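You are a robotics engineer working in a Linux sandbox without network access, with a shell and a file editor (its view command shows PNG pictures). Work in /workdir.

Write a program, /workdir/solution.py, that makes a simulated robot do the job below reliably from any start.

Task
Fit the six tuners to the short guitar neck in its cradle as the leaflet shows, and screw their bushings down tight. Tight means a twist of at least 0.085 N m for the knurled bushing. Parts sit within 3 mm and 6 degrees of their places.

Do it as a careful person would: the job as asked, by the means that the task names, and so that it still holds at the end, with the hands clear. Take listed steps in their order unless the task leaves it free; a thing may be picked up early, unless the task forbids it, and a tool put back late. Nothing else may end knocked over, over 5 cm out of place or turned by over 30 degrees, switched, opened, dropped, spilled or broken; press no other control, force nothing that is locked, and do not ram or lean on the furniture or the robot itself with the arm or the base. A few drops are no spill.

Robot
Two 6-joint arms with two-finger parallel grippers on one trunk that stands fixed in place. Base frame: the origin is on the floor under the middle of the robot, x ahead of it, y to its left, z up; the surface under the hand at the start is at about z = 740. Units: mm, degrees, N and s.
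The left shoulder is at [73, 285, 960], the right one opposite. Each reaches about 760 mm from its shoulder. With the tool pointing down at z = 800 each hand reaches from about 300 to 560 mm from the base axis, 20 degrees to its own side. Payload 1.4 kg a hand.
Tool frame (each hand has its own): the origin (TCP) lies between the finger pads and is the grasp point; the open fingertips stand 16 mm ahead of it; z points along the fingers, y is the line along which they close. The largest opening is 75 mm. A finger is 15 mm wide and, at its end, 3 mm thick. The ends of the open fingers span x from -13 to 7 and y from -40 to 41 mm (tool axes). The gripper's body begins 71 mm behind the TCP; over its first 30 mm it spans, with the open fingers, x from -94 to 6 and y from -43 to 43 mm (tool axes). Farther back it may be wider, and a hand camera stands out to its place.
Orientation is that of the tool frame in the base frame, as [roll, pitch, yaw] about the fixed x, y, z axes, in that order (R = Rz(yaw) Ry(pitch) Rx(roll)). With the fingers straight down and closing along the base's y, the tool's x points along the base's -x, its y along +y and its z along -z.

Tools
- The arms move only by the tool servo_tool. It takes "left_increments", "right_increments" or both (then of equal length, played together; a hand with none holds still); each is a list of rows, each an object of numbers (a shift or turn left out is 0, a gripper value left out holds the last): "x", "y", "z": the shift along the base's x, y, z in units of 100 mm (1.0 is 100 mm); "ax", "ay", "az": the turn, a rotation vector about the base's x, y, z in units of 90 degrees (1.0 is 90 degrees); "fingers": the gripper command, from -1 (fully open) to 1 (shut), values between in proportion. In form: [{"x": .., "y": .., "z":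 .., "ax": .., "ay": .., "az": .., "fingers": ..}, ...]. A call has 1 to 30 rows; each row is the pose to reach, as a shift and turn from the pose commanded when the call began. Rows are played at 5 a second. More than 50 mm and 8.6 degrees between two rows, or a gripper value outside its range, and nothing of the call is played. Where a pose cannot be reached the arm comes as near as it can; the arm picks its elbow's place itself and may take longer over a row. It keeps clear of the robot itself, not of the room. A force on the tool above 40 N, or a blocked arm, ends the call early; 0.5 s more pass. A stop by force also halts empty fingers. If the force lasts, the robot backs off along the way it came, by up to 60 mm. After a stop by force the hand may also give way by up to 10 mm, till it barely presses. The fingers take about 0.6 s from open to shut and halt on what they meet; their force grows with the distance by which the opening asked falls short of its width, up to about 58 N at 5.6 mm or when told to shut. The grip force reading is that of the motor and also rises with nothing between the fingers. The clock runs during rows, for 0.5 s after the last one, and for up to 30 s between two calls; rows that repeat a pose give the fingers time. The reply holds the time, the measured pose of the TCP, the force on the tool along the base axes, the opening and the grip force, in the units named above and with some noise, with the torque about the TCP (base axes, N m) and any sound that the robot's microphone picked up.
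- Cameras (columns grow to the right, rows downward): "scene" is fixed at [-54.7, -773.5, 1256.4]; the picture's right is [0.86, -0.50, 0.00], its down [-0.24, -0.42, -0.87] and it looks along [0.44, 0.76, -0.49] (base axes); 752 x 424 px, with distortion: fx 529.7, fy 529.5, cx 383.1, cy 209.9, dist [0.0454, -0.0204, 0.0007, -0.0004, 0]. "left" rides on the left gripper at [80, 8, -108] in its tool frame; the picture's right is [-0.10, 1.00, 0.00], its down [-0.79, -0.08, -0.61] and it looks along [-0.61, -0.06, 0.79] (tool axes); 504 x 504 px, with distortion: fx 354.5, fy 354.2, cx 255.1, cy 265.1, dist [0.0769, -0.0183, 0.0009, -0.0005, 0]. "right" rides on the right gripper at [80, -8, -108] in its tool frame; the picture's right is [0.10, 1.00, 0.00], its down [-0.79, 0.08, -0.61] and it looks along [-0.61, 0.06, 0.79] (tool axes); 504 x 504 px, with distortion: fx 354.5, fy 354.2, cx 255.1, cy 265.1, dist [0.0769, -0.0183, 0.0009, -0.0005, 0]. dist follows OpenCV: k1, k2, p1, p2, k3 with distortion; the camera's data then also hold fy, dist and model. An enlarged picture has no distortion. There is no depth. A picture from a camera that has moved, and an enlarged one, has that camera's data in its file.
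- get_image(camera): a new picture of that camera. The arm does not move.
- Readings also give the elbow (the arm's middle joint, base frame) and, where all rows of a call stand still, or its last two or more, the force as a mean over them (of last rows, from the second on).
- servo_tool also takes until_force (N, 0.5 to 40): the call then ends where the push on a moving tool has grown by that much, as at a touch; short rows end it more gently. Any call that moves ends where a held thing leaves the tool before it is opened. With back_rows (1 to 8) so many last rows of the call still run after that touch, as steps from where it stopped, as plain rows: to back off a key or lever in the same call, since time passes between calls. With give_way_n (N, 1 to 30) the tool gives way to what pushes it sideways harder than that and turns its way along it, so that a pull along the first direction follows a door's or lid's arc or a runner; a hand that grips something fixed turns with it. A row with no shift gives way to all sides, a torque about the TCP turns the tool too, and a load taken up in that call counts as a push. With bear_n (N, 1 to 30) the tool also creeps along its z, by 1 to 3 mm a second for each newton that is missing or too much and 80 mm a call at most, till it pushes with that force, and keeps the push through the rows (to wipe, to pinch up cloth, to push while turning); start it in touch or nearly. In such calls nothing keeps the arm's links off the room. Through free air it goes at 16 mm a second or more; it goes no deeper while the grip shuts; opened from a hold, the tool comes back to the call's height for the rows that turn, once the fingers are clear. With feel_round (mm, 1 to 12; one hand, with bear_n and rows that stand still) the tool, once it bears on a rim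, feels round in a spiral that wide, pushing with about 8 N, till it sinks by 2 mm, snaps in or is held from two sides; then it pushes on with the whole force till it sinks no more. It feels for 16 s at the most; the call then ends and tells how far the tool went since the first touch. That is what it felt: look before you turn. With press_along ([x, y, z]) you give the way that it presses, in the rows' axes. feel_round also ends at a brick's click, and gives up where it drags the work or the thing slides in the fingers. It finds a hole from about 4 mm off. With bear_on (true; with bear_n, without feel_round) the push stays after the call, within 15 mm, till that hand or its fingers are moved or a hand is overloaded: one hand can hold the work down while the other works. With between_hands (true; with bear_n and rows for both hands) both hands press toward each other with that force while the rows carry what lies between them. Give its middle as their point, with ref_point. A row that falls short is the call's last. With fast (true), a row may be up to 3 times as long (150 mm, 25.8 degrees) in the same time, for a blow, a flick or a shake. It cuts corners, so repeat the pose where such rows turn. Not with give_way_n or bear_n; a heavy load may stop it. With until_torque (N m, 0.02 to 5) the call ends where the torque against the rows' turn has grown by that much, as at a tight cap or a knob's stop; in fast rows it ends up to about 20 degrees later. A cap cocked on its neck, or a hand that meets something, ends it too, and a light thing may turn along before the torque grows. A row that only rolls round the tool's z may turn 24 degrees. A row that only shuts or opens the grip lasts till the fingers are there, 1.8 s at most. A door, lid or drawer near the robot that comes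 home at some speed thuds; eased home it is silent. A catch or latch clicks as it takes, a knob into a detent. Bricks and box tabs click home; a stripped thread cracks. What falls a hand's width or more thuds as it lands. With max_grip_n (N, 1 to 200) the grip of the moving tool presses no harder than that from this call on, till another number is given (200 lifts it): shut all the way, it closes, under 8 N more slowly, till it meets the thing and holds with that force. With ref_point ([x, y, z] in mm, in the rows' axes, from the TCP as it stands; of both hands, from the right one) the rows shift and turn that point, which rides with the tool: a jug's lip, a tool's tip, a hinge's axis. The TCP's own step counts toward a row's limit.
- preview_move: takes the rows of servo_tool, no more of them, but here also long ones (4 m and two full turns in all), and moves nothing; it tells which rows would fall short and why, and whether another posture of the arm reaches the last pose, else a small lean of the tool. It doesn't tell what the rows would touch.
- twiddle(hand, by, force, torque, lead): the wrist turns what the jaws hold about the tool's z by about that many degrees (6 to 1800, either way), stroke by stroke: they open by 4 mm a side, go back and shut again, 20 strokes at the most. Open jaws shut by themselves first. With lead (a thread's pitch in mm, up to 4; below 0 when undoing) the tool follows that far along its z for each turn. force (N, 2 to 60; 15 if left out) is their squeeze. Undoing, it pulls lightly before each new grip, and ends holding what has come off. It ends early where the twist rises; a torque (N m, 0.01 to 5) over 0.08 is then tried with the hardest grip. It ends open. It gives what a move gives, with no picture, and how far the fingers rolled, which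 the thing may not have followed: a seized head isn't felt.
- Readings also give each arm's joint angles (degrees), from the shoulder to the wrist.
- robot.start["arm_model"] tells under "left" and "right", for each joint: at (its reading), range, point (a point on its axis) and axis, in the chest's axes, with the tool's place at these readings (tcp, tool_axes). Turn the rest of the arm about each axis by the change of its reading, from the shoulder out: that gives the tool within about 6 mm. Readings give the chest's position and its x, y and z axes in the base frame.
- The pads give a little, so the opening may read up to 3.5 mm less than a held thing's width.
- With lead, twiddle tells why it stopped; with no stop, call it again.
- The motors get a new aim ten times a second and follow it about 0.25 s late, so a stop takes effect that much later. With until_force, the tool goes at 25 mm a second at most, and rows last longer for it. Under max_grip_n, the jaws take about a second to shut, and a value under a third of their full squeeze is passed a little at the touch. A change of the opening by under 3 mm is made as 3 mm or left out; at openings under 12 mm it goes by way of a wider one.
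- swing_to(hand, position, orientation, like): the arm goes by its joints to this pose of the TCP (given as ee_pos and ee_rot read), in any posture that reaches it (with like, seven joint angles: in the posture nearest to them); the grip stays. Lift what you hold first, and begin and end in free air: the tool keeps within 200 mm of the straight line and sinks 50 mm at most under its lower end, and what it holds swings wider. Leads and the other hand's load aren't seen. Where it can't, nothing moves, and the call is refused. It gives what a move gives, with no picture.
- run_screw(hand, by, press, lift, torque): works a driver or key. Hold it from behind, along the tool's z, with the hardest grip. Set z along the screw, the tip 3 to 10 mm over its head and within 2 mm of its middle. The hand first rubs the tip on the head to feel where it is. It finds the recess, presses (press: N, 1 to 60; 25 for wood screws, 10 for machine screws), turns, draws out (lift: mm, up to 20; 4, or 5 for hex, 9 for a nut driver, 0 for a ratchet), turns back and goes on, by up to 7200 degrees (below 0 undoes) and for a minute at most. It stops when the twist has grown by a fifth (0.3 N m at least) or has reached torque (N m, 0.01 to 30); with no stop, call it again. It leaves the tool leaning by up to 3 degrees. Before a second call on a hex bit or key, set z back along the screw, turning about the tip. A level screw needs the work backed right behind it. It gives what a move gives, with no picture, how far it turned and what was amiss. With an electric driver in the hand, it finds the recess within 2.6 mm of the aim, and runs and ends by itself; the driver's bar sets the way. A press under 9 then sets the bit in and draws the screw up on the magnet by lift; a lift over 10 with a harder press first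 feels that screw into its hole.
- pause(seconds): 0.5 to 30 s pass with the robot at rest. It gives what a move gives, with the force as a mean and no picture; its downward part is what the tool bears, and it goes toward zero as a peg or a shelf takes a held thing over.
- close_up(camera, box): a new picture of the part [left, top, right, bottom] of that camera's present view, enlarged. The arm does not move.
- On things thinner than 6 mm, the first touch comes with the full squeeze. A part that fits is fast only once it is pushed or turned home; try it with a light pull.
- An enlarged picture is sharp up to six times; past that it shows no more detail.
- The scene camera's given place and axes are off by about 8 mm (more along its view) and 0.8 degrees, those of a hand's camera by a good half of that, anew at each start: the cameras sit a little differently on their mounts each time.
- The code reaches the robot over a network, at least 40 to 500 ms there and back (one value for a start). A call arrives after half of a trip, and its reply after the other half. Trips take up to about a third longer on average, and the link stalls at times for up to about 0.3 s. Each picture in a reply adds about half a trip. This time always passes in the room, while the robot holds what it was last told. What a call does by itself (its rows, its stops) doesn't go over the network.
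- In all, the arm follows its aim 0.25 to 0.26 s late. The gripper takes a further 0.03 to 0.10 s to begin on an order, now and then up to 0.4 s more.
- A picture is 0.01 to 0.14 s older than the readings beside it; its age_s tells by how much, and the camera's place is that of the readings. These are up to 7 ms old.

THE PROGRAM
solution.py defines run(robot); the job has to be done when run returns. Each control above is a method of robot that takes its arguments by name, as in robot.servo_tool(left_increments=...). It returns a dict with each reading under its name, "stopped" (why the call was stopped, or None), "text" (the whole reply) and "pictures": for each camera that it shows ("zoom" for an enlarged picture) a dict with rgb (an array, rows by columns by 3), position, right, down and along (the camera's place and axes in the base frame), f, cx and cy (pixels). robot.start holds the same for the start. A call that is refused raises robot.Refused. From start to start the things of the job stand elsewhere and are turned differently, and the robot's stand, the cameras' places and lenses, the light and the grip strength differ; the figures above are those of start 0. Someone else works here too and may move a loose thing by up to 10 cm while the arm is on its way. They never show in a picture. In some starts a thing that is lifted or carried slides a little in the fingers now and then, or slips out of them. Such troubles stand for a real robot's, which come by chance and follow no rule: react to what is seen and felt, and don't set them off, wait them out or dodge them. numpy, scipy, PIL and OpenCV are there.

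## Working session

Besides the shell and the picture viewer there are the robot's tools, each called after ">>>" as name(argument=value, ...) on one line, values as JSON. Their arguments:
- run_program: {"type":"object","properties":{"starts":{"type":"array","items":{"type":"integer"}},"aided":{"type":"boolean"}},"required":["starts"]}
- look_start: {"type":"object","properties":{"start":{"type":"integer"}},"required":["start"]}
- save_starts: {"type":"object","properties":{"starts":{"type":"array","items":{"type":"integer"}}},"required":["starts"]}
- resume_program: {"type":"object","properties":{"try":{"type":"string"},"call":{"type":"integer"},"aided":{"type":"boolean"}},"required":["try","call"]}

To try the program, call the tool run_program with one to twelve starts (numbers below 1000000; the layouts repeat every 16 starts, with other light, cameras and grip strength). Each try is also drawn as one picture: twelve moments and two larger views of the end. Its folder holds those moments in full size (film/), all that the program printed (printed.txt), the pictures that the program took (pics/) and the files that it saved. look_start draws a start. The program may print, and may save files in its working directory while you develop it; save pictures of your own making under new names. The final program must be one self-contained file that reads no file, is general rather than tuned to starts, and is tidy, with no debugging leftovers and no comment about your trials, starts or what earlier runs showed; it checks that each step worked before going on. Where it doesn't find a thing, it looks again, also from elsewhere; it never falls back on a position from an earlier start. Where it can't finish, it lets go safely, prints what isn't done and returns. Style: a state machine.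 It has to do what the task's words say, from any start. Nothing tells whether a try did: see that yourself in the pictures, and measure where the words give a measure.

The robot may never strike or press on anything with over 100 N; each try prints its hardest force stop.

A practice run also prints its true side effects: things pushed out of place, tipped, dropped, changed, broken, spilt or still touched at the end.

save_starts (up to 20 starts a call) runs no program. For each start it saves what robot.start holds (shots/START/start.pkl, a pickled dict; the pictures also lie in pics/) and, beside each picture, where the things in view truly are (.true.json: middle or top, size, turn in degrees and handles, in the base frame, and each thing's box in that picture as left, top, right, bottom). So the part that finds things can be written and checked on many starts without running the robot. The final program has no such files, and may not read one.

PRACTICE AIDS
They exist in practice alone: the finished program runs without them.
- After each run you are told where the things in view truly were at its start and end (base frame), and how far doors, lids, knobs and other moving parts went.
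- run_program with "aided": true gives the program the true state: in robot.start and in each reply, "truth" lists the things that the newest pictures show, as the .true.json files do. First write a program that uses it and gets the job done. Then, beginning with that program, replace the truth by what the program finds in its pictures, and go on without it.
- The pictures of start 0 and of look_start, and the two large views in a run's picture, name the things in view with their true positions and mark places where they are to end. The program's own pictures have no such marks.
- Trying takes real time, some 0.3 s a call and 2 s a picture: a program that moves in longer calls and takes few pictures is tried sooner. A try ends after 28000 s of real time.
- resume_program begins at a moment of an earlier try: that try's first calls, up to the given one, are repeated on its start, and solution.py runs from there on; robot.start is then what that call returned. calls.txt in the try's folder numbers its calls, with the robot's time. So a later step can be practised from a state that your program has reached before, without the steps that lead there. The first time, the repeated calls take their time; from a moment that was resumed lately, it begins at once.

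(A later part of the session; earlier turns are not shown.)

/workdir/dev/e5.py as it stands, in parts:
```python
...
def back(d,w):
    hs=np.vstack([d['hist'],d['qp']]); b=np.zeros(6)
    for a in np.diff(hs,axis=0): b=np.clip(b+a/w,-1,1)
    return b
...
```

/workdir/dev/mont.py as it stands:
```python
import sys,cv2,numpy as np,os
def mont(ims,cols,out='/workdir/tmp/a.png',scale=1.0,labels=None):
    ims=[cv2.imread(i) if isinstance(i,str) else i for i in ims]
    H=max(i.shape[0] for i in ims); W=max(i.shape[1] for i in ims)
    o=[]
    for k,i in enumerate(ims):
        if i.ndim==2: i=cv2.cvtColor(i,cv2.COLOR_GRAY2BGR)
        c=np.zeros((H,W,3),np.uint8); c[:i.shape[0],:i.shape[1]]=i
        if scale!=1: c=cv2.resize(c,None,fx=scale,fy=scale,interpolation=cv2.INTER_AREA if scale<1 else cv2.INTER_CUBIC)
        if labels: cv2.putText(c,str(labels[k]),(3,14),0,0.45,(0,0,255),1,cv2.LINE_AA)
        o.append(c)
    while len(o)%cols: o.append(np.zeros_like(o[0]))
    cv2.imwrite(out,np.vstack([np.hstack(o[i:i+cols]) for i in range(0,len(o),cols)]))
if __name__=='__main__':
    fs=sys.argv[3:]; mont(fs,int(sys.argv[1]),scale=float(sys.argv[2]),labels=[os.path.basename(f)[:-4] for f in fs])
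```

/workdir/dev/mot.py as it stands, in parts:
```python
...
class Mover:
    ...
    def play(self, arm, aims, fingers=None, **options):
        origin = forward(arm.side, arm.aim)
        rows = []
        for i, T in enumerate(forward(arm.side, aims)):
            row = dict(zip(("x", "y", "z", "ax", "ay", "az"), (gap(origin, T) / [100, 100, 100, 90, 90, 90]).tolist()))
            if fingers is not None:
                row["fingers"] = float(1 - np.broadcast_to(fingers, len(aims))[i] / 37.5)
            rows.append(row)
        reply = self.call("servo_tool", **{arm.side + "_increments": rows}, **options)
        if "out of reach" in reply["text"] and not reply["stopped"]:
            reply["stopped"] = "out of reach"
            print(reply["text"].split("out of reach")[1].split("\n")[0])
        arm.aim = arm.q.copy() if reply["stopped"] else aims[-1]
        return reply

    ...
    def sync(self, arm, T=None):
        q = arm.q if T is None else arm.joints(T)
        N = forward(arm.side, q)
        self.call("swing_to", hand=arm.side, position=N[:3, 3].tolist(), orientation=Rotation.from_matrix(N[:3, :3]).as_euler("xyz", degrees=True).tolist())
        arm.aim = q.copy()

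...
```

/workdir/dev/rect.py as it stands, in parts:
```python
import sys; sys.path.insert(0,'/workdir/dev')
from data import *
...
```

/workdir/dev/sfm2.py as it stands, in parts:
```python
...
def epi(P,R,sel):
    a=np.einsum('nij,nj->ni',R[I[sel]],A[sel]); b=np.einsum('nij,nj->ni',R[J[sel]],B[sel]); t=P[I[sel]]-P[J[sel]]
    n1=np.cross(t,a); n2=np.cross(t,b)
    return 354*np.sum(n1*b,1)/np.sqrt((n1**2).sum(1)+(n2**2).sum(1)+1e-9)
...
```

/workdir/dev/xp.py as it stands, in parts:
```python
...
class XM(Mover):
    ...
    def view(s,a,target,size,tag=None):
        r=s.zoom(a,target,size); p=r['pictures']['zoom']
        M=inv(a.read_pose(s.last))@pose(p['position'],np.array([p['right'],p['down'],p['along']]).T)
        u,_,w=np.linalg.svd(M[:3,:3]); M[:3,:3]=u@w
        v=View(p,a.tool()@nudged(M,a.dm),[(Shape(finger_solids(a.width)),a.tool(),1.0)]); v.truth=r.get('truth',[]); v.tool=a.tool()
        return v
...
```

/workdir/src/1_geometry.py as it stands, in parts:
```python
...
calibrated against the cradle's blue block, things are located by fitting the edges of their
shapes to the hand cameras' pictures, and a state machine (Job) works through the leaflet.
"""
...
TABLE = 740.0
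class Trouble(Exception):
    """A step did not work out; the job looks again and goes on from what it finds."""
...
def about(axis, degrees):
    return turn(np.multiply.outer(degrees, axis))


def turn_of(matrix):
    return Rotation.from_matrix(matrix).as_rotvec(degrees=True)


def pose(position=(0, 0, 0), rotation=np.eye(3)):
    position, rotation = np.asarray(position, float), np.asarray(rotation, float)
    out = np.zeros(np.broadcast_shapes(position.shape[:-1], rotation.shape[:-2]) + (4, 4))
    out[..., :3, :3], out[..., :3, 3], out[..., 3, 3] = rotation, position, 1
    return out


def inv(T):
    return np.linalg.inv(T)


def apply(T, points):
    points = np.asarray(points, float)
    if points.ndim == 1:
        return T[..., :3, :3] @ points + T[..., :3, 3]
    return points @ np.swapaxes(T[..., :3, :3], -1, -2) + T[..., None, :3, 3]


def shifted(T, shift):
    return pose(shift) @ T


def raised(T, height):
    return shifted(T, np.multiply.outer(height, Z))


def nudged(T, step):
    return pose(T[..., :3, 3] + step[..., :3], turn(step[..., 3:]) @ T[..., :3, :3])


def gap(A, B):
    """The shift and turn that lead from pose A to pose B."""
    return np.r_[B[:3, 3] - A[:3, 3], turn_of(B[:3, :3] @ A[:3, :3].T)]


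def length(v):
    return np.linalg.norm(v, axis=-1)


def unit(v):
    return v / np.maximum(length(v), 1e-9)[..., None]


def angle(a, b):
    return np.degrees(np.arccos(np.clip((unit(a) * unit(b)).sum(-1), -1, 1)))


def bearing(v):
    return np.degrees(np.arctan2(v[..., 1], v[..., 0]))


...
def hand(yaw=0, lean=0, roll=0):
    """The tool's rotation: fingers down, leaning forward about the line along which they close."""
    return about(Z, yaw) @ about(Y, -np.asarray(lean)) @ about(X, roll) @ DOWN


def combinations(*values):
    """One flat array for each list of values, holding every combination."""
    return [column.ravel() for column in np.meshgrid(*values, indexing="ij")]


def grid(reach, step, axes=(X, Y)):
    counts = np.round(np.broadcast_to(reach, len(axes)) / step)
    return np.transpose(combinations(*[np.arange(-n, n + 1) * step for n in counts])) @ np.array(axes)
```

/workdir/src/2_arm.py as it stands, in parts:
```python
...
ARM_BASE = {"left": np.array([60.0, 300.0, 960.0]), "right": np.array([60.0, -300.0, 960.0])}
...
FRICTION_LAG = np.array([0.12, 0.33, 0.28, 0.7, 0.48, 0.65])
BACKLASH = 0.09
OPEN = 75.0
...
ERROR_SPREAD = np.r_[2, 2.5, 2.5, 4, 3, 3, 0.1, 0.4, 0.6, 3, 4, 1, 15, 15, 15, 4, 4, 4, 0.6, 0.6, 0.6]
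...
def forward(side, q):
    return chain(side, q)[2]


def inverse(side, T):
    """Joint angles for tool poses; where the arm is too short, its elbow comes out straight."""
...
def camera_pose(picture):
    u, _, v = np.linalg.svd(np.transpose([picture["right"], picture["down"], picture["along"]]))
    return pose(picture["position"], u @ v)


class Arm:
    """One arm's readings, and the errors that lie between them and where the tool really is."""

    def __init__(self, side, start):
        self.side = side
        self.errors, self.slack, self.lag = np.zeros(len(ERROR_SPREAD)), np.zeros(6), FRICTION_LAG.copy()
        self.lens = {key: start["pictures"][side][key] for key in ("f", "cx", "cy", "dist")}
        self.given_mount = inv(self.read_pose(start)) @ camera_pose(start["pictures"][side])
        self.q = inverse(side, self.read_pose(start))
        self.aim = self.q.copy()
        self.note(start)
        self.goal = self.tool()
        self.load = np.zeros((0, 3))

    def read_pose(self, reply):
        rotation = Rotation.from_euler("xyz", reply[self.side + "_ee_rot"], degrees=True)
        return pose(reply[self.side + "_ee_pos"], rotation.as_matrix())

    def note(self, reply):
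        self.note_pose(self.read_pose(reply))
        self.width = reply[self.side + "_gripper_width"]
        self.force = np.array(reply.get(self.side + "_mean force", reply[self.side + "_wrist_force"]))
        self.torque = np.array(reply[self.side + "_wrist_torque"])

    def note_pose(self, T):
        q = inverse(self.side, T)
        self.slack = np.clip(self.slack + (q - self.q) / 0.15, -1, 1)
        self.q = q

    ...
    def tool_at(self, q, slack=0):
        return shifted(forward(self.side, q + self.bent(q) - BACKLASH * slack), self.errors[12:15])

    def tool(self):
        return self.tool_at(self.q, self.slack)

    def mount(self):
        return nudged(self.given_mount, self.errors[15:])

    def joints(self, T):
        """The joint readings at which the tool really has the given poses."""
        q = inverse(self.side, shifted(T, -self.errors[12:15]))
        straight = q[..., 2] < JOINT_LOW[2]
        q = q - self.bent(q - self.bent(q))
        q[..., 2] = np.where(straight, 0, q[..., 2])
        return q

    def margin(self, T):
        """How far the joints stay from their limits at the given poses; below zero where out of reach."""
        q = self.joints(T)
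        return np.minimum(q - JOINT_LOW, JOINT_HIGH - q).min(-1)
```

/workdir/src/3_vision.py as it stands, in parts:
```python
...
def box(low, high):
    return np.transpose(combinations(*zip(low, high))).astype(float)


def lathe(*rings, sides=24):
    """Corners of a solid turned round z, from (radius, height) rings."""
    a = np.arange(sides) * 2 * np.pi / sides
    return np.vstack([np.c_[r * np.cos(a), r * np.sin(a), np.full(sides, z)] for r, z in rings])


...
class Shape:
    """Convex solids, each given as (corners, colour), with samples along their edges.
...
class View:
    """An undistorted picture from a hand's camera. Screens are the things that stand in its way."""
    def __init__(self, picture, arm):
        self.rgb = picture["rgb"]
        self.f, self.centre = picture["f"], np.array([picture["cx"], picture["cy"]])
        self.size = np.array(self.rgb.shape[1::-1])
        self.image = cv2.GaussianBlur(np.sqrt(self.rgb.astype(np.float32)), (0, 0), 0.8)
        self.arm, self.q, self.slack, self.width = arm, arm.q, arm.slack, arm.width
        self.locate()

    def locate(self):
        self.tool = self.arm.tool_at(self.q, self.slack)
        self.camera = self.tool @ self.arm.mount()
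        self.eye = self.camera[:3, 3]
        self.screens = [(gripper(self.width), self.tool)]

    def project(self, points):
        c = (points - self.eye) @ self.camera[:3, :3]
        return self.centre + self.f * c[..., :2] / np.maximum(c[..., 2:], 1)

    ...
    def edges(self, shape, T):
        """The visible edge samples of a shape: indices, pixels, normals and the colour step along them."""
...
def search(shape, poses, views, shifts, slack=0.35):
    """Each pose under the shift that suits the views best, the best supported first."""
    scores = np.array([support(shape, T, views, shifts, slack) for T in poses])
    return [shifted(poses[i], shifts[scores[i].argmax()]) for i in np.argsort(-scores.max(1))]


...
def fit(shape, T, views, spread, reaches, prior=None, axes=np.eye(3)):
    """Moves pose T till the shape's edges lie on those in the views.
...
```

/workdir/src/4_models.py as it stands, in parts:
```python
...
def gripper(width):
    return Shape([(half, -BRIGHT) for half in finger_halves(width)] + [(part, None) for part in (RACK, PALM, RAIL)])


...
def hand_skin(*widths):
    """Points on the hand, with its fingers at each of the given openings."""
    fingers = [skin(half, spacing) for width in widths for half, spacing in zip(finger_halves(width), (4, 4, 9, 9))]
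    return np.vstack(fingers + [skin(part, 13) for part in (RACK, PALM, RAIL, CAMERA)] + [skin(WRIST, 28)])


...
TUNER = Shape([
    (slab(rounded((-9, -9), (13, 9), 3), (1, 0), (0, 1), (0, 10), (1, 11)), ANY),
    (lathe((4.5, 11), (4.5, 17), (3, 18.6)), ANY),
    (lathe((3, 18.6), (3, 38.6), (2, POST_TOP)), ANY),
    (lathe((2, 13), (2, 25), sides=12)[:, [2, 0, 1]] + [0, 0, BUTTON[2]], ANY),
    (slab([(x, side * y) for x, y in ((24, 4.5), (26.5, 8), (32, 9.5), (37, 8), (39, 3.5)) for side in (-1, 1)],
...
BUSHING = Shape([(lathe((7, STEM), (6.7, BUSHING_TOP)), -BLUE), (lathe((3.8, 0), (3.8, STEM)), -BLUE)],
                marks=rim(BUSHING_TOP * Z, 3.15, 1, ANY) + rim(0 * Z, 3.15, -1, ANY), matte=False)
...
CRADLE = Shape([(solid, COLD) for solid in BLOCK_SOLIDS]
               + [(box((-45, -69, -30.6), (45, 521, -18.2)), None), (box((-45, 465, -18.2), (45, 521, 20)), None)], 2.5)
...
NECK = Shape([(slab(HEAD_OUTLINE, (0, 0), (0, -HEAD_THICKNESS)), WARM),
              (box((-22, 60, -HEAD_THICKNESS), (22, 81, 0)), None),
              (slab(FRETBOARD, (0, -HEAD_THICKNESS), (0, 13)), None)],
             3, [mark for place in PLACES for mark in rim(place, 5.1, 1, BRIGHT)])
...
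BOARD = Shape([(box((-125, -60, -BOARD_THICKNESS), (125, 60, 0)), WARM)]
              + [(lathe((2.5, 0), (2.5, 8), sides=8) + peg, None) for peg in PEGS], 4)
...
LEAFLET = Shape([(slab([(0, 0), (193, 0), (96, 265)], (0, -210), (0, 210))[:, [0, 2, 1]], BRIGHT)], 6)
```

View /workdir/tmp/a.png

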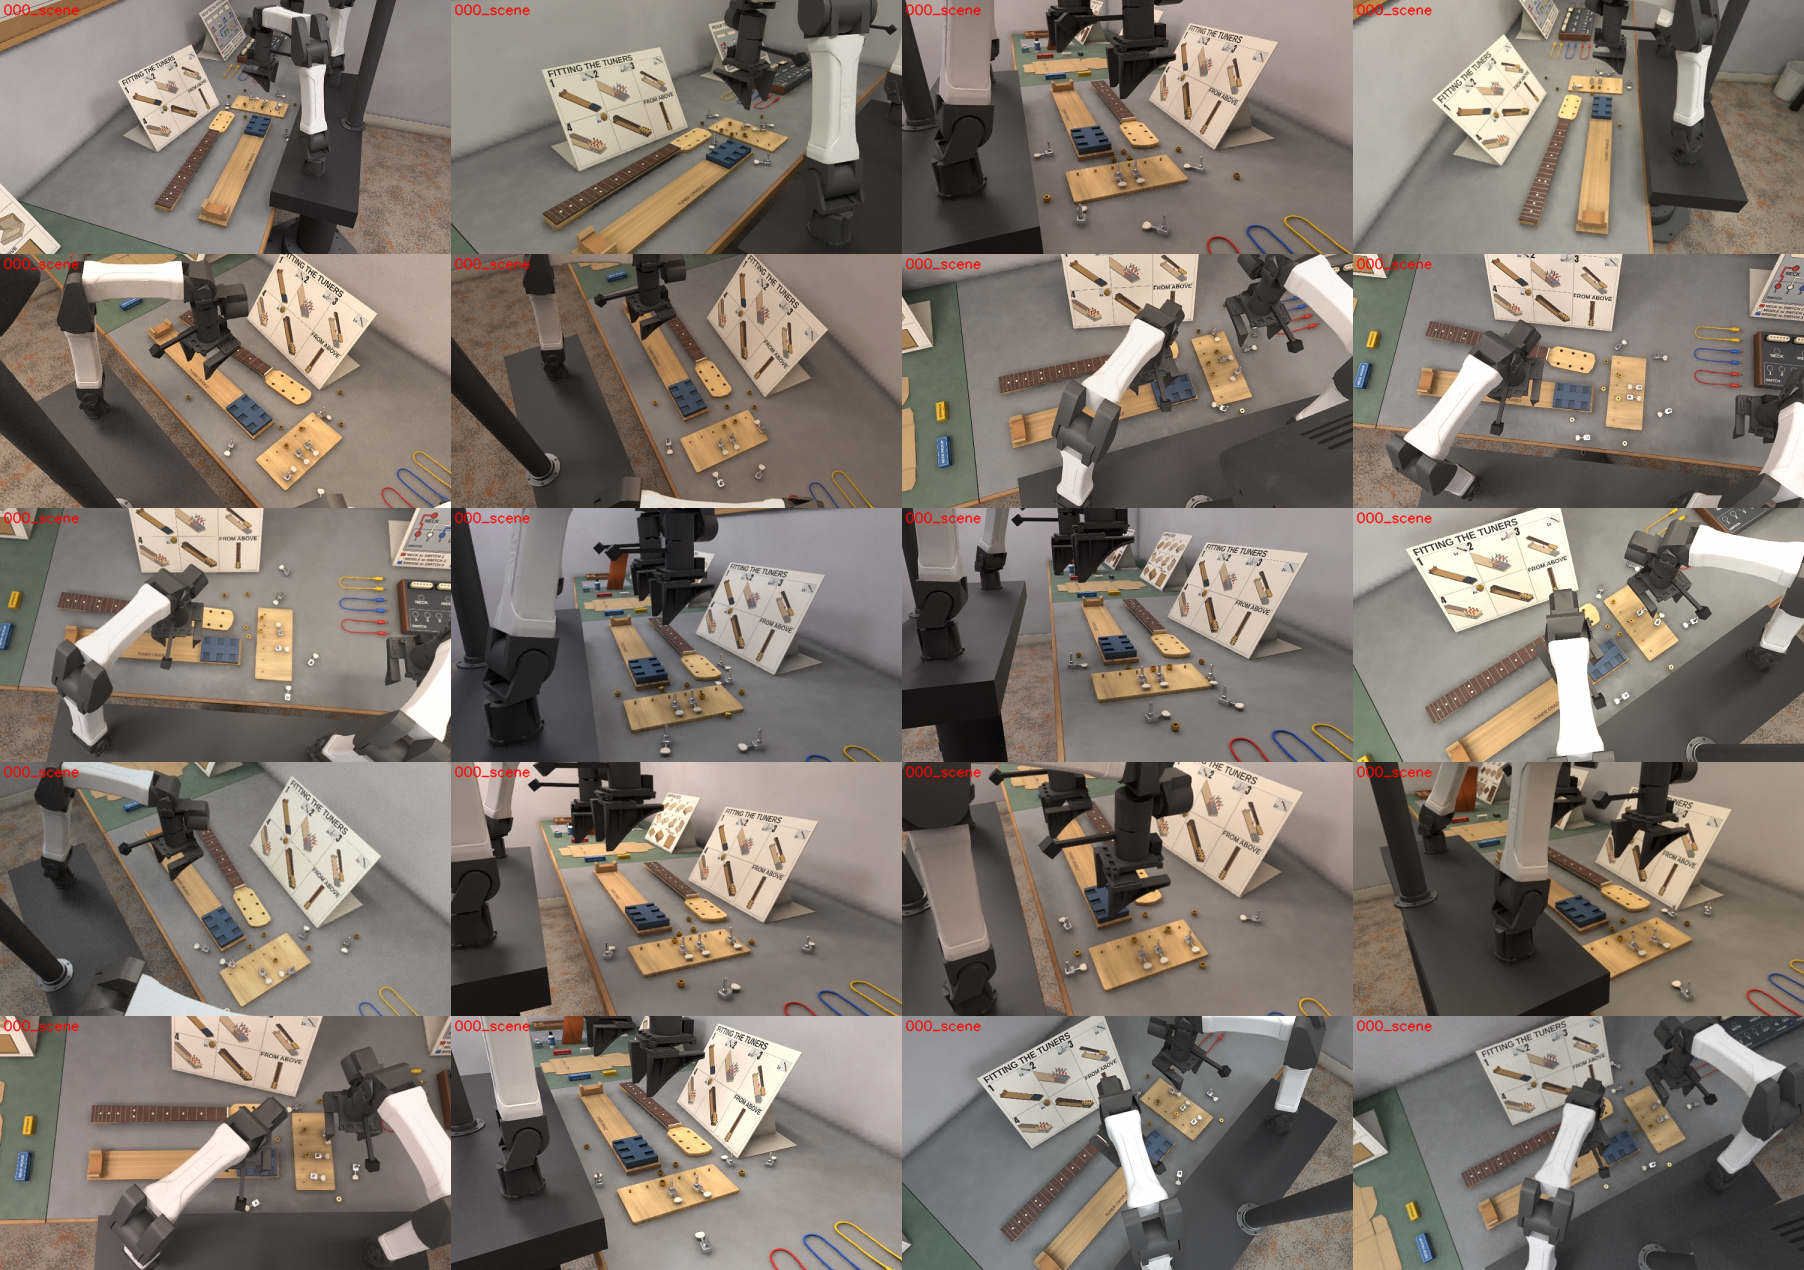

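```bash
cd /workdir && python3 - <<'E'
import re
s=open('src/2_arm.py').read()
s=s.replace('''class Arm:
    """One arm's readings, and the errors that lie between them and where the tool really is."""

    def __init__(self, side, start):
        self.side = side
        self.errors, self.slack, self.lag = np.zeros(len(ERROR_SPREAD)), np.zeros(6), FRICTION_LAG.copy()
        self.lens = {key: start["pictures"][side][key] for key in ("f", "cx", "cy", "dist")}
        self.given_mount = inv(self.read_pose(start)) @ camera_pose(start["pictures"][side])
        self.q = inverse(side, self.read_pose(start))
        self.aim = self.q.copy()
        self.note(start)
        self.goal = self.tool()
        self.load = np.zeros((0, 3))
''','''class ArmModel:
    """One arm's readings, and the errors that lie between them and where the tool really is."""

    def __init__(self, side, start):
        self.side = side
        self.errors, self.slack = np.zeros(len(ERROR_SPREAD)), np.zeros(6)
        self.given_mount = inv(self.read_pose(start)) @ camera_pose(start["pictures"][side])
        self.q = inverse(side, self.read_pose(start))
        self.note(start)
''')
open('src/2_arm.py','w').write(s)
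s=open('src/3_vision.py').read()
s=s.replace("self.screens = [(gripper(self.width), self.tool)]","self.screens = [(gripper(round(self.width * 2) / 2), self.tool)]")
open('src/3_vision.py','w').write(s)
E
cat >> src/4_models.py <<'E'
# The robot's own trunk.
TRUNK = Shape([(box((-90, -450, 0), (165, 450, 895)), None)]
              + [(lathe((75, 0), (75, 1060)) + base * [1, 1, 0], None) for base in ARM_BASE.values()])


class Thing:
    def __init__(self, shape, T):
        self.shape, self.pose = shape, T

    @property
    def position(self):
        return self.pose[:3, 3]


class Relief:
    """How high things stand over each square millimetre of the table, widened by a few margins."""

    CORNER, SIZE = np.array([-120, -800]), np.array([1100, 1600])
    MARGINS = (0, 2, 5, 10)

    def __init__(self, things):
        height = np.full(self.SIZE, TABLE, np.float32)
        for thing in things:
            for corners, planes in zip(thing.shape.solids, thing.shape.planes):
                cells = self.cells(apply(thing.pose, corners))
                low, high = cells.min(0), cells.max(0) + 1
                a, b, c, d = (planes @ inv(thing.pose)).T[..., None, None]
                x, y = np.ogrid[low[0]:high[0], low[1]:high[1]]
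                z = -(a * (x + self.CORNER[0]) + b * (y + self.CORNER[1]) + d) / np.where(np.abs(c) < 1e-5, 1e-5, c)
                upper = c[:, 0, 0] > -1e-5
                top = np.where(z[upper].min(0) >= z[~upper].max(0), z[upper].min(0), TABLE)
                height[x, y] = np.maximum(height[x, y], top)
        self.maps = {m: cv2.dilate(height, cv2.getStructuringElement(cv2.MORPH_ELLIPSE, (2 * m + 1, 2 * m + 1)))
                     for m in self.MARGINS}

    def cells(self, points):
        return np.clip(np.rint(points[..., :2] - self.CORNER), 0, self.SIZE - 1).astype(int)

    def under(self, points, margin=0):
        cells = self.cells(points)
        return self.maps[margin][cells[..., 0], cells[..., 1]]

    def room(self, poses, points, margin=0):
        """For each pose, how far the points that ride with it stay above everything."""
        rooms = [np.zeros(0)]
        for first in range(0, len(poses), 200):
            placed = apply(poses[first:first + 200], points)
            rooms.append((placed[..., 2] - self.under(placed, margin)).min(-1))
        return np.concatenate(rooms)


E
cat > src/5_motion.py <<'E'
# ---------------------------------------------------------------- moving and looking

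ROW = np.array([47.0, 8.3])
SIGHT = unit(np.array([0, -0.3, 1]))


def strides(steps):
    """The sizes of shifts and turns."""
    return np.stack([length(steps[..., :3]), length(steps[..., 3:])], -1)


def between(side, waypoints, stride):
    """Joint angles from the first waypoint through the others, in steps no longer than the stride."""
    path = []
    for a, b in zip(waypoints, waypoints[1:]):
        tools = forward(side, np.linspace(a, b, 9))
        count = int(8 * (strides(gap(tools[:-1], tools[1:])) / stride).max()) + 1
        path.extend(np.linspace(a, b, count + 1)[1:])
    return np.array(path)


class Arm(ArmModel):
    """An arm's controls, in terms of where its tool really is."""

    def __init__(self, side, robot):
        super().__init__(side, robot.start)
        self.robot = robot
        self.lens = robot.start["pictures"][side]
        self.aim, self.lag = self.q.copy(), FRICTION_LAG.copy()
        self.goal = self.tool()
        self.load = np.zeros((0, 3))

    def call(self, control, **arguments):
        reply = getattr(self.robot, control)(**arguments)
        self.note(reply)
        return reply

    def play(self, aims, opening=None, **options):
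        """Sends joint aims as rows; tells whether the arm got through them."""
        aims = between(self.side, [self.aim, *aims], ROW * (2.9 if options.get("fast") else 1))
        for first in range(0, len(aims), 30):
            chunk = aims[first:first + 30]
            steps = gap(forward(self.side, self.aim), forward(self.side, chunk)) / np.repeat([100, 90], 3)
            fingers = {} if opening is None else {"fingers": 1 - 2 * opening / OPEN}
            rows = [dict(zip(("x", "y", "z", "ax", "ay", "az"), step), **fingers) for step in steps.tolist()]
            reply = self.call("servo_tool", **{self.side + "_increments": rows}, **options)
            if reply["stopped"] or "out of reach" in reply["text"]:
                self.aim, self.goal = self.q.copy(), self.tool()
                return False
            self.aim = chunk[-1]
        return True

    def follow(self, path, hold=1, free=True, **options):
        """Runs through joint angles, leading each joint by what its friction holds it back."""
        heading, aims = np.zeros(6), []
        for a, b in zip([self.q, *path], path):
            heading = np.clip(heading + (b - a) / 0.4, -1, 1)
            aims.append(b + (self.lag + BACKLASH) * heading)
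        if not self.play(aims + aims[-1:] * hold, **options):
            return False
        self.goal = self.tool_at(path[-1])
        if free:
            surprise = np.clip(self.aim - self.q - self.lag * heading, -1.5, 1.5)
            self.lag = np.clip(self.lag + 0.1 * surprise * heading, 0.5 * FRICTION_LAG, 2 * FRICTION_LAG)
            self.aim = self.aim - 0.3 * surprise
        return True

    def straight(self, start, end, stride):
        step = gap(start, end)
        count = int((strides(step) / (stride, 5)).max()) + 1
        poses = nudged(start, np.outer(np.arange(1, count + 1) / count, step))
        if self.margin(poses).min() < -4:
            raise Trouble(f"a place is out of the {self.side} arm's reach")
        return self.joints(poses)

    def line(self, T, stride=20, **options):
        return self.follow(self.straight(self.tool_at(self.q), T, stride), **options)

    def creep(self, T, gain=0.6, stride=3, hold=1, **options):
        """Goes on from the last goal to T, making up for a share of what that goal was missed by."""
        lead = self.aim - self.joints(nudged(self.goal, gain * gap(self.goal, self.tool())))
        aims = list(self.straight(self.goal, T, stride) + lead)
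        self.goal = T
        return self.play(aims + aims[-1:] * hold, **options)

    def grip(self, opening, **options):
        self.play([self.aim] * 2, opening, **options)

    def body(self, *openings):
        return np.vstack([hand_skin(*[round(width) for width in openings or [self.width]]), self.load])

    def way(self, T, relief, opening):
        """Joint angles that lead to T well clear of everything, by the shortest detour that does."""
        ends = np.array([self.q, self.joints(T)])
        tools, body = self.tool_at(ends), self.body(self.width, opening)
        outward = (tools[:, :3, 3] - ARM_BASE[self.side]) * [1, 1, 0]
        inward = unit(outward) * (330 - length(outward))[:, None]
        detours = []
        for height, share in zip(*combinations([0, 820, 850, 890, 940, 1000], [0, 0.15, 0.5, 1])):
            vias = shifted(tools, np.outer(np.maximum(height - tools[:, 2, 3], 0), Z) + share * inward)
            if not (height or share) or self.margin(vias).min() > -1:
                moved = length(vias[:, :3, 3] - tools[:, :3, 3])
                corners = [q for q in self.joints(vias[moved > 1]) for _ in range(2)] if moved.max() > 1 else []
                detours.append((moved.sum(), [ends[0], *corners, ends[1]]))
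        for _, corners in sorted(detours, key=lambda detour: detour[0]):
            poses = self.tool_at(np.vstack([ends[0], between(self.side, corners, (12, 5))]))
            room = relief.room(poses, body, 10)
            need = [room[end] - 3 + 0.2 * length(poses[:, :3, 3] - poses[end, :3, 3]) for end in (0, -1)]
            if np.all(room >= np.minimum(np.minimum(*need), 15)):
                return between(self.side, corners, (65, 15))
        raise Trouble(f"there is no clear way for the {self.side} arm")

    def travel(self, T, relief, opening=None, hold=1):
        path = self.way(T, relief, self.width if opening is None else opening)
        if not self.follow(path, hold, opening=opening, fast=True):
            raise Trouble(f"the {self.side} arm was stopped on its way")

    def take_charge(self):
        """Makes the commanded pose a known one."""
        T = forward(self.side, self.q)
        self.call("swing_to", hand=self.side, position=T[:3, 3].tolist(),
                  orientation=Rotation.from_matrix(T[:3, :3]).as_euler("xyz", degrees=True).tolist())
        self.aim = inverse(self.side, T)

    def viewpoints(self, point, rotations, distances):
        """Tool poses from which the camera sees a point just clear of the fingertips."""
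        spots = apply(self.mount(), np.outer(distances, SIGHT))
        return pose(point - np.einsum("nij,nj->ni", rotations, spots), rotations)

    def look(self, point=None, size=None):
        """A picture of everything in view, or an enlarged one of the given size round a point."""
        side = self.lens["rgb"].shape[1]
        middle, half = np.full(2, side / 2), side / 2
        if point is not None:
            c = apply(inv(self.tool() @ self.mount()), point)
            flat = c[:2] / c[2]
            half = np.clip(self.lens["f"] * size / c[2] / 2, side / 12, side / 2)
            middle = self.lens["f"] * flat * (1 + self.lens["dist"][0] * flat @ flat) + [self.lens["cx"], self.lens["cy"]]
        corner, width = np.clip(np.rint(middle - half), 0, side - round(2 * half)), round(2 * half)
        reply = self.robot.close_up(camera=self.side, box=[int(v) for v in (*corner, *(corner + width))])
        picture = reply["pictures"]["zoom"]
        self.note_pose(camera_pose(picture) @ inv(self.given_mount))
        return View(picture, self)


# ---------------------------------------------------------------- calibration

Sighting = namedtuple("Sighting", "arm q slack seen weight of_cradle")


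def sighting(view, found, of_cradle):
    """Where a view shows the cradle or the hand's own fingers, as seen from its camera."""
    floor = np.repeat([0.25, 0.06] if of_cradle else [0.1, 0.1], 3)
    spread = inv(found.certainty + 1e-4 * np.eye(6)) + np.diag(floor ** 2)
    return Sighting(view.arm, view.q, view.slack, inv(view.camera) @ found.pose, np.linalg.cholesky(inv(spread)).T, of_cradle)


def calibrate(sightings, cradle):
    """Sets the arms' errors and the cradle's place so that the sightings agree; gives each one's misfit."""
    arms = list(dict.fromkeys(s.arm for s in sightings))
    groups = [[np.array(column) for column in list(zip(*[s for s in sightings if s.arm is arm]))[1:]] for arm in arms]
    start = cradle.pose

    def misfits(x):
        cradle.pose = nudged(start, np.r_[x[:2], 0, 0, 0, x[2]])
        for arm, errors, (q, slack, seen, weight, of_cradle) in zip(arms, x[3:].reshape(len(arms), -1), groups):
            arm.errors = errors * ERROR_SPREAD
            tools = arm.tool_at(q, slack)
            misses = gap(tools @ arm.mount() @ seen, np.where(of_cradle[:, None, None], cradle.pose, tools))
            yield np.einsum("nij,nj->ni", weight, misses)

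    x = np.concatenate([np.zeros(3), *[arm.errors / ERROR_SPREAD for arm in arms]])
    x = least_squares(lambda x: np.concatenate([*misfits(x), x[3:]], axis=None), x, loss="soft_l1", f_scale=2, max_nfev=8).x
    return length(np.vstack(list(misfits(x))))


E
python3 - <<'E'
s=open('/workdir/src/1_geometry.py').read()
s=s.replace('''    return np.r_[B[:3, 3] - A[:3, 3], turn_of(B[:3, :3] @ A[:3, :3].T)]''','''    rotation = B[..., :3, :3] @ np.swapaxes(A[..., :3, :3], -1, -2)
    return np.concatenate([B[..., :3, 3] - A[..., :3, 3], turn_of(rotation)], -1)''')
open('/workdir/src/1_geometry.py','w').write(s)
E
cat > dev/build.py <<'E'
import glob
def build():
    text=''.join(open(f).read().rstrip('\n')+'\n\n\n' for f in sorted(glob.glob('/workdir/src/*.py'))).rstrip('\n')+'\n'
    open('/workdir/build/final.py','w').write(text); return text
if __name__=='__main__': print(len(build().split('\n')),'lines')
E
python3 dev/build.py && cd build && time python3 -c "
from final import *
import time
for n,s in dict(T=TUNER,U=BUSHING,C=CRADLE,N=NECK,B=BOARD,L=LEAFLET,G=gripper(75)).items(): print(n,len(s.point),[len(p) for p in s.planes])
print(hand_skin(28).shape,hand_skin(28,14).shape)
t=time.time(); r=Relief([Thing(TRUNK,np.eye(4)),Thing(CRADLE,pose([317,-105,770.6])),Thing(LEAFLET,pose([566,-21,740])),Thing(NECK,pose([472,-93,753],about(Z,3))),Thing(TUNER,pose([300,-300,740],about(Z,30)))]); print(time.time()-t)
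cv2.imwrite('../tmp/a.png',np.clip((r.maps[0]-740)**.5*15,0,255).astype('u1')[::-1,::-1])
"
```

```text
772 lines
T 1842 [74, 50, 50, 14, 48]
U 456 [26, 26]
C 508 [6, 6, 6, 6, 6, 6, 6, 6, 6, 6]
N 444 [14, 6, 6]
B 376 [6, 10, 10, 10, 10, 10, 10]
L 462 [5]
G 1114 [6, 6, 6, 6, 6, 6, 6]
(1842, 3) (2854, 3)
0.2043924331665039
real	0m2.067s
user	0m1.499s
sys	0m0.256s
```

```bash
cd /workdir && cat > src/6_finding.py <<'E'
# ---------------------------------------------------------------- finding things

CELL = 4
CHART = np.stack(np.meshgrid(np.arange(100, 900, CELL), np.arange(-700, 700, CELL), indexing="ij"), -1)


def warmth(rgb):
    return np.log((rgb[..., 0] + 8.0) / (rgb[..., 2] + 8.0))


def blue(view):
    return warmth(view.rgb) < -0.3


def wooden(view):
    return warmth(view.rgb) > 0.35


def chart(views, z, feature):
    """A level plane from above: 1 where the views show the feature, -1 where they don't, 0 where unseen."""
    total, count = np.zeros((2, *CHART.shape[:2]), np.float32)
    for view in views:
        pixels = view.project(np.dstack([CHART, np.full(CHART.shape[:2], z)])).astype(np.float32)
        seen, found = [cv2.remap(np.float32(layer), pixels, None, cv2.INTER_LINEAR)
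                       for layer in (view.open, view.open & feature(view))]
        total, count = total + 2 * found - seen, count + seen
    return total / np.maximum(count, 1)


def match(views, z, patches):
    """The level pose at which patches, given as (feature, weight, low corner, high corner), suit the views best."""
    reach = int(max(length(box(low, high)).max() for _, _, low, high in patches) / CELL) + 1
    charts = {feature: chart(views, z, feature) for feature, *_ in patches}
    best = (-np.inf, None)
    for yaw in range(0, 360, 3):
        score = 0
        for feature, plane in charts.items():
            kernel = np.zeros((2 * reach + 1, 2 * reach + 1), np.float32)
            for _, weight, low, high in [patch for patch in patches if patch[0] is feature]:
                corners = box(low, high)[[0, 1, 3, 2]] @ about(Z, yaw)[:2, :2].T / CELL + reach
                cv2.fillConvexPoly(kernel, np.int32(16 * corners[:, ::-1]), weight, shift=4)
            score = score + cv2.filter2D(plane, -1, kernel, borderType=cv2.BORDER_CONSTANT)
        if score.max() > best[0]:
            best = score.max(), pose([*CHART.reshape(-1, 2)[score.argmax()], z], about(Z, yaw))
    return best[1]


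CRADLE_PATCHES = [(blue, -1, (-56, -76), (56, 76)), (blue, 2, (-41, -62), (41, 62)),
                  (wooden, -0.2, (-40, -125), (40, -75)), (wooden, 0.5, (-40, 70), (40, 125))]


def spin(T, degrees):
    return [T @ pose(rotation=about(Z, yaw)) for yaw in degrees]


def find_cradle(view, spread):
    rough = match([view], BLOCK_TOP - 4, CRADLE_PATCHES)
    rough = search(CRADLE, spin(raised(rough, 4), range(-6, 7, 2)), [view], grid(12, 1.5), 1.5)[0]
    return fit(CRADLE, rough, [view], spread, (6, 4, 3, 2, 1.5, 1, 1, 0.5, 0.5))
E
python3 - <<'E'
s=open('/workdir/src/3_vision.py').read()
s=s.replace('''        self.arm, self.q, self.slack, self.width = arm, arm.q, arm.slack, arm.width
        self.locate()

    def locate(self):
        self.tool = self.arm.tool_at(self.q, self.slack)
        self.camera = self.tool @ self.arm.mount()
        self.eye = self.camera[:3, 3]
        self.screens = [(gripper(round(self.width * 2) / 2), self.tool)]
''','''        self.arm, self.q, self.slack, self.width, self.tool = arm, arm.q, arm.slack, arm.width, arm.tool()
        self.camera = self.tool @ arm.mount()
        self.eye = self.camera[:3, 3]
        self.screens = [(gripper(round(self.width * 2) / 2), self.tool)]

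    @property
    def open(self):
        """The pixels that the screens leave open."""
        return ~self.covered(self.screens, 3)

    def covered(self, things, margin):
        mask = np.zeros(self.rgb.shape[:2], np.uint8)
        for shape, T in things:
            for solid in shape.solids:
                corners = apply(T, solid[:, None] + margin * box((-1, -1, -1), (1, 1, 1))).reshape(-1, 3)
                pixels = np.clip(self.project(corners), -3e4, 3e4)
                cv2.fillConvexPoly(mask, cv2.convexHull(np.int32(pixels)), 1)
        return mask > 0
''')
open('/workdir/src/3_vision.py','w').write(s)
E
cat > dev/dv.py <<'E'
"""dev helpers around the built program"""
import sys,time,pickle,os,cv2,numpy as np
sys.path[:0]=['/workdir/build','/workdir/dev']
import final as F
from final import *
np.set_printoptions(precision=2,suppress=True,linewidth=200)
class Spy:
    """wraps the robot: counts calls, keeps the truth, prints stops"""
    def __init__(s,robot): s.r=robot; s.start=robot.start; s.Refused=robot.Refused; s.n=0; s.truth=robot.start.get('truth',[]); s.known={}; s.last=robot.start; s.t0=time.time(); s.npic=0
    def __getattr__(s,name):
        def f(**kw):
            r=getattr(s.r,name)(**kw); s.n+=1
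            if 'clock' in r: s.last=r
            if r['pictures']: s.truth=r.get('truth',[]); s.npic+=1
            head=r['text'].split('clock')[0].strip()
            if 'clock' in r and (r['stopped'] or head): print('   [%d] %s stopped=%s | %s'%(s.n,name,r['stopped'],head[:250]))
            for l in r['text'].split('\n'):
                if 'sound' in l or ('out of reach' in l and l not in head): print('   [%d]'%s.n,l[:250])
            return r
        return f
    def stamp(s): return '[%d t=%.0f real=%.0f pics=%d]'%(s.n,s.last['clock'],time.time()-s.t0,s.npic)
def overlay(view,items,scale=1):
    im=cv2.resize(np.ascontiguousarray(view.rgb[...,::-1]),None,fx=scale,fy=scale,interpolation=cv2.INTER_CUBIC)
    for shape,T in items:
        idx,px,n,col=view.edges(shape,T)
        for p,c in zip(px,col): cv2.circle(im,tuple(((p+.5)*scale*16-8).astype(int)),12,(0,0,255) if c.any() else (0,255,0),-1,cv2.LINE_AA,4)
    return im
def pack(v,**kw):
    return dict(png=cv2.imencode('.png',v.rgb)[1],f=v.f,cx=v.centre[0],cy=v.centre[1],side=v.arm.side,q=v.q,slack=v.slack,width=v.width,errors=v.arm.errors.copy(),mount=v.arm.given_mount,**kw)
class FakeArm(ArmModel):
    def __init__(s,d): s.side=d['side']; s.errors=d['errors']; s.given_mount=d['mount']; s.q=d['q']; s.slack=d['slack']; s.width=d['width']
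def unpack(d,errors=None):
    a=FakeArm(d)
    if errors is not None: a.errors=errors
    v=View(dict(d,rgb=cv2.imdecode(d['png'],1)),a); v.d=d; return v
from mont import mont
E
cat > solution.py <<'E'
import sys
sys.path.insert(0,'/workdir/dev')
from dv import *
def run(robot):
    robot=Spy(robot); log=[]
    try: go(robot,log)
    finally: pickle.dump(log,open('views.pkl','wb'))
def go(robot,log):
    arms=L,R=[Arm(s,robot) for s in ('left','right')]
    def look(a,tag,p=None,size=None):
        v=a.look(p,size); log.append(pack(v,tag=tag,truth=robot.truth,point=p)); return v
    trunk=Thing(TRUNK,np.eye(4))
    def unknown(x): return [trunk,Thing(Shape([(box((100,-800,0),(950,800,810)),None),(box((x,-800,0),(950,800,1010)),None)]),np.eye(4))]
    relief=Relief(unknown(560))
    for a in arms: a.take_charge()
    park=lambda a:pose(ARM_BASE[a.side]*[0,1.65,0]+[230,0,990],hand(45*np.sign(ARM_BASE[a.side][1])))
    R.travel(park(R),relief)
    L.travel(pose([310,60,990],hand(-10)),relief,hold=2)
    v=look(L,'first'); f=find_cradle(v,(15,15,15,6,6,6)); print('cradle',f.pose[:3,3],turn_of(f.pose[:3,:3]),f.support,robot.stamp())
    cradle=Thing(CRADLE,pose([*f.pose[:2,3],BLOCK_TOP],about(Z,bearing(f.pose[:3,0]))))
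    relief=Relief(unknown(cradle.position[0]+210))
    S=[]
    for a in arms:
        mine=[]
        yaw,lean,roll,dist=combinations(range(-150,151,15),(-25,-10,5,20,35),(-20,0,20),(190,250,310))
        T=a.viewpoints(cradle.position,hand(yaw,lean,roll),dist)
        slant=angle((T@a.mount())[:,:3,3]-cradle.position,Z)
        T=T[(a.margin(T)>10)&(slant<50)]; T=T[relief.room(T,a.body(),10)>25]
        T=T[length(T[:,:2,3]-ARM_BASE['right' if a is L else 'left'][:2])>260]
        q=a.joints(T); feat=q/[15,15,20,25,20,60]
        pick=[int(np.argmin(np.abs(q[:,4:]).sum(1)+length(T[:,:3,3]-cradle.position-[0,0,200])))]
        while len(pick)<12: pick.append(int(length(feat[:,None]-feat[pick]).min(1).argmax()))
        print(a.side,len(T),'candidates')
        order=[pick.pop(0)]
        while pick:
            k=min(pick,key=lambda i:length(feat[i]-feat[order[-1]])); pick.remove(k); order.append(k)
        for n,i in enumerate(order):
            w={1:45,2:16}.get(n,75)
            a.travel(T[i],relief,w,hold=2)
            if n==0:
                v=look(a,'block'); f=find_cradle(v,(15,15,15,6,6,6))
            else:
                v=look(a,'block',cradle.position,190)
                f=fit(CRADLE,search(CRADLE,[cradle.pose],[v],grid(15,1.5),1.5)[0],[v],(10,10,10,4,4,4),(4,3,2,1,1,.5,.5))
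            log[-1]['fit']=f._asdict()
            if f.support>.3: mine.append(sighting(v,f,True))
            cv2.imwrite('ov_%s_%02d.png'%(a.side,n),overlay(v,[(CRADLE,f.pose)]))
            e=gap(cradle.pose,f.pose); sup=f.support
            if n<3:
                v=look(a,'fingers',apply(a.tool(),[0,0,0]),max(a.width+40,70)); v.screens=[]; G=gripper(a.width)
                f=fit(G,search(G,[v.tool],[v],grid(9,.75,v.camera[:3,:2].T),.75)[0],[v],(6,6,6,1,1,1),(3,2,1,1,.5,.5)); log[-1]['fit']=f._asdict()
                cv2.imwrite('ov_%s_f%02d.png'%(a.side,n),overlay(v,[(G,f.pose)])); print('  fingers',gap(v.tool,f.pose),f.support)
                mine.append(sighting(v,f,False))
            m=calibrate(S+mine if a is R else mine,cradle)
            print(' ',n,a.q.round(),'pred err',e,'sup %.2f'%sup,'misfit max %.1f'%m.max(),robot.stamp())
        S+=mine; print(a.side,'errors',a.errors,'cradle',cradle.position,bearing(cradle.pose[:3,0]),'lag',a.lag); print(m)
        if a is L: L.travel(park(L),relief)
    print([t for t in robot.truth if 'cradle' in t['name']])
    log.append(dict(tag='calib',errors={a.side:a.errors for a in arms},cradle=cradle.pose))
    if os.environ.get('X') or True:
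        for p in [(330,-100,950),(330,-330,950),(250,-520,950)]:
            R.travel(pose(p,hand(0 if p[1]>-500 else -90,-45)),relief,hold=2); look(R,'trunk')
        R.travel(pose([300,-330,950],hand(0)),relief)
        for p,yaw in [((178,-236,762),0),((178,-100,762),0),((178,-100,762),90),((200,-100,762),90),((230,-100,762),90),((230,-100,762),0),((260,-100,762),0)]:
            g=gap(forward('right',R.aim),forward('right',R.joints(pose(p,hand(yaw)))))/np.repeat([100,90],3)
            print(p,yaw,robot.preview_move(right_increments=[dict(zip(("x","y","z","ax","ay","az"),g.tolist()))])['text'][:400])
        R.travel(pose([330,-180,950],hand(0)),relief,28,hold=2)
        for yaw,lean,roll,d in [(-90,50,0,330),(-60,30,0,330),(-100,70,0,380)]:
            T=L.viewpoints(apply(R.tool(),[0,0,-80]),hand([yaw],[lean],[roll]),[d])[0]
            print('view hand',T[:3,3],L.margin(T))
            if L.margin(T)>0:
                L.travel(T,relief,hold=2)
                for ry in (0,90,-70):
                    R.travel(pose([330,-180,950],hand(ry)),relief,hold=2); R.look(); v=look(L,'hand',apply(R.tool(),[0,0,-80]),300); log[-1]['other']=R.tool()
E
python3 dev/build.py
```

```text
843 lines
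```

>>> run_program(starts=[0], aided=true)

```text
start 0: the program crashed; ended at 46 s after 33 calls; force stops 0; side effects: none; picture: runs/027_start0/film.png
truly, at the start (base frame, mm): short guitar neck middle [472.0, 124.0, 753.0], turned -88.0 degrees; sealed tuner middle [332.0, -445.0, 760.0], turned -9.0 degrees; sealed tuner middle [625.0, -275.0, 760.0], turned -54.0 degrees; sealed tuner middle [337.0, -310.0, 769.0], turned 180.0 degrees; sealed tuner middle [397.0, -320.0, 769.0], turned -163.0 degrees; sealed tuner middle [207.0, -170.0, 760.0], turned -8.0 degrees; sealed tuner middle [526.0, -226.0, 760.0], turned -2.0 degrees; knurled bushing middle [215.0, -1.0, 746.0], turned -2.0 degrees; knurled bushing middle [347.0, -204.0, 746.0], turned 155.0 degrees; knurled bushing middle [331.0, -257.0, 755.0], turned -41.0 degrees; knurled bushing middle [396.0, -188.0, 746.0], turned -160.0 degrees; knurled bushing middle [525.0, -289.0, 746.0], turned -42.0 degrees; tuner board middle [357.0, -285.0, 749.0], turned -90.0 degrees; neck cradle middle [317.0, 120.0, 765.0], turned -90.0 degrees; red patch lead middle [439.0, -567.0, 743.0]; tuner leaflet middle [663.0, -21.0, 873.0], turned -93.0 degrees
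truly, at the end (base frame, mm): short guitar neck middle [472.0, 124.0, 753.0], turned -88.0 degrees; sealed tuner middle [332.0, -445.0, 760.0], turned -9.0 degrees; sealed tuner middle [337.0, -310.0, 769.0], turned 180.0 degrees; sealed tuner middle [397.0, -320.0, 769.0], turned -163.0 degrees; sealed tuner middle [207.0, -170.0, 760.0], turned -8.0 degrees; knurled bushing middle [215.0, -1.0, 746.0], turned -2.0 degrees; knurled bushing middle [347.0, -204.0, 746.0], turned 155.0 degrees; knurled bushing middle [331.0, -257.0, 755.0], turned -41.0 degrees; knurled bushing middle [396.0, -188.0, 746.0], turned -160.0 degrees; knurled bushing middle [525.0, -289.0, 746.0], turned -42.0 degrees; red patch lead middle [439.0, -567.0, 743.0]; tuner board middle [357.0, -285.0, 749.0], turned -90.0 degrees; shipping box right front ear middle [268.0, 719.0, 741.0], turned to -0.0 degrees (shut 90.0, open 0.0); red plug middle [419.0, -650.0, 746.0], turned 90.0 degrees; red plug middle [459.0, -650.0, 746.0], turned 86.0 degrees; blue patch lead middle [521.0, -566.0, 743.0]
truly, parts that move: shipping box right front ear turns from 90 (shut) to 0 (open) degrees: -0 at the start, -0 to -0 on the way, -0 at the end
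 pics=7]
  3 [ -39.   13.  116.   73.  -14. -106.] pred err [-10.72  10.33   0.89   0.78   0.03  -0.22] sup 0.04 misfit max 2.1 [16 t=24 real=26 pics=8]
  4 [ -30.  -20.  127.   74.   -4. -105.] pred err [15.94 -9.32  0.01  0.19  1.04  0.26] sup 0.04 misfit max 2.1 [18 t=26 real=28 pics=9]
  5 [ -0. -21. 129.  72.  11. -75.] pred err [-12.11  -4.33  -1.02  -0.88  -0.81   1.14] sup 0.03 misfit max 2.1 [20 t=28 real=30 pics=10]
  6 [ 32.  -2. 127.  76.  24. -80.] pred err [-1.8   3.87  1.65  0.36 -0.92  0.19] sup 0.02 misfit max 2.1 [22 t=30 real=32 pics=11]
  7 [  0.  18. 114.  68.  13. -27.] pred err [10.91 -5.03 -0.42 -0.69 -0.16 -1.08] sup 0.00 misfit max 2.1 [24 t=33 real=34 pics=12]
  8 [  7.  -4. 133.  61.  26.  73.] pred err [-6.6   1.22  0.61 -0.15 -0.   -0.47] sup 0.02 misfit max 2.1 [26 t=36 real=37 pics=13]
  9 [-21. -21. 127.  74.   5. 100.] pred err [-10.23   4.55   3.8   -0.13   1.62   0.22] sup 0.06 misfit max 2.1 [28 t=38 real=40 pics=14]
  10 [-50. -23. 130.  72.  -9.  85.] pred err [-0.29  9.72  0.02 -0.08 -0.22 -0.03] sup -0.01 misfit max 2.1 [30 t=40 real=42 pics=15]
  11 [-76. -11. 129.  74. -20.  56.] pred err [-15.99   7.23   0.2   -0.21  -0.1    0.83] sup -0.00 misfit max 2.1 [32 t=42 real=44 pics=16]
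left errors [-0.06  0.2   0.2   0.52 -0.87 -0.22 -0.    0.02  0.05 -0.05  0.   -0.    0.    0.   -0.   -1.36 -3.53 -2.3  -0.53  0.24  0.12] cradle [219.67 243.5  770.6 ] -65.59800424607513 lag [0.06 0.17 0.22 0.42 0.56 0.51]
[1.66 2.15 1.65]
Traceback (most recent call last):
  File "solution.py", line 6, in run
    try: go(robot,log)
         ~~^^^^^^^^^^^
  File "solution.py", line 31, in go
    pick=[int(np.argmin(np.abs(q[:,4:]).sum(1)+length(T[:,:3,3]-cradle.position-[0,0,200])))]
              ~~~~~~~~~^^^^^^^^^^^^^^^^^^^^^^^^^^^^^^^^^^^^^^^^^^^^^^^^^^^^^^^^^^^^^^^^^^^^
ValueError: attempt to get argmin of an empty sequence
```

```bash
cd /workdir && head -12 runs/027_start0/printed.txt; python3 dev/mont.py 3 1 runs/027_start0/pics/00[0-9]_zoom.png runs/027_start0/ov_left_00.png runs/027_start0/ov_left_f0*.png
```

```text
cradle [219.67 224.19 770.36] [ -0.08  -0.01 -95.32] 0.27513681244877575 [5 t=6 real=8 pics=1]
left 97 candidates
  fingers [ 0.1   2.88 -1.47 -0.42 -0.15  0.5 ] 0.8225437612198505
  0 [-27.  -2. 115.  77.  -1.   4.] pred err [ 206.54   32.08    2.16    1.64   -4.85 -151.17] sup 0.12 misfit max 0.4 [8 t=11 real=16 pics=3]
  fingers [-0.63 -0.47 -0.95 -0.23  0.45 -0.45] 0.15384973419380496
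  1 [-35.  10. 118.  72.   1. 101.] pred err [  7.51 -12.78  -0.78   0.62  -1.33   0.39] sup 0.04 misfit max 2.2 [11 t=17 real=20 pics=5]
  fingers [-0.54  0.16 -1.57  0.37  0.01 -0.18] 0.5829501965003716
  2 [-49.  28. 105.  77.  -7.  50.] pred err [-11.88   8.54   1.53   0.07   0.45  -0.48] sup 0.01 misfit max 2.1 [14 t=19 real=23 pics=7]
  3 [ -39.   13.  116.   73.  -14. -106.] pred err [-10.72  10.33   0.89   0.78   0.03  -0.22] sup 0.04 misfit max 2.1 [16 t=24 real=26 pics=8]
  4 [ -30.  -20.  127.   74.   -4. -105.] pred err [15.94 -9.32  0.01  0.19  1.04  0.26] sup 0.04 misfit max 2.1 [18 t=26 real=28 pics=9]
  5 [ -0. -21. 129.  72.  11. -75.] pred err [-12.11  -4.33  -1.02  -0.88  -0.81   1.14] sup 0.03 misfit max 2.1 [20 t=28 real=30 pics=10]
  6 [ 32.  -2. 127.  76.  24. -80.] pred err [-1.8   3.87  1.65  0.36 -0.92  0.19] sup 0.02 misfit max 2.1 [22 t=30 real=32 pics=11]
```

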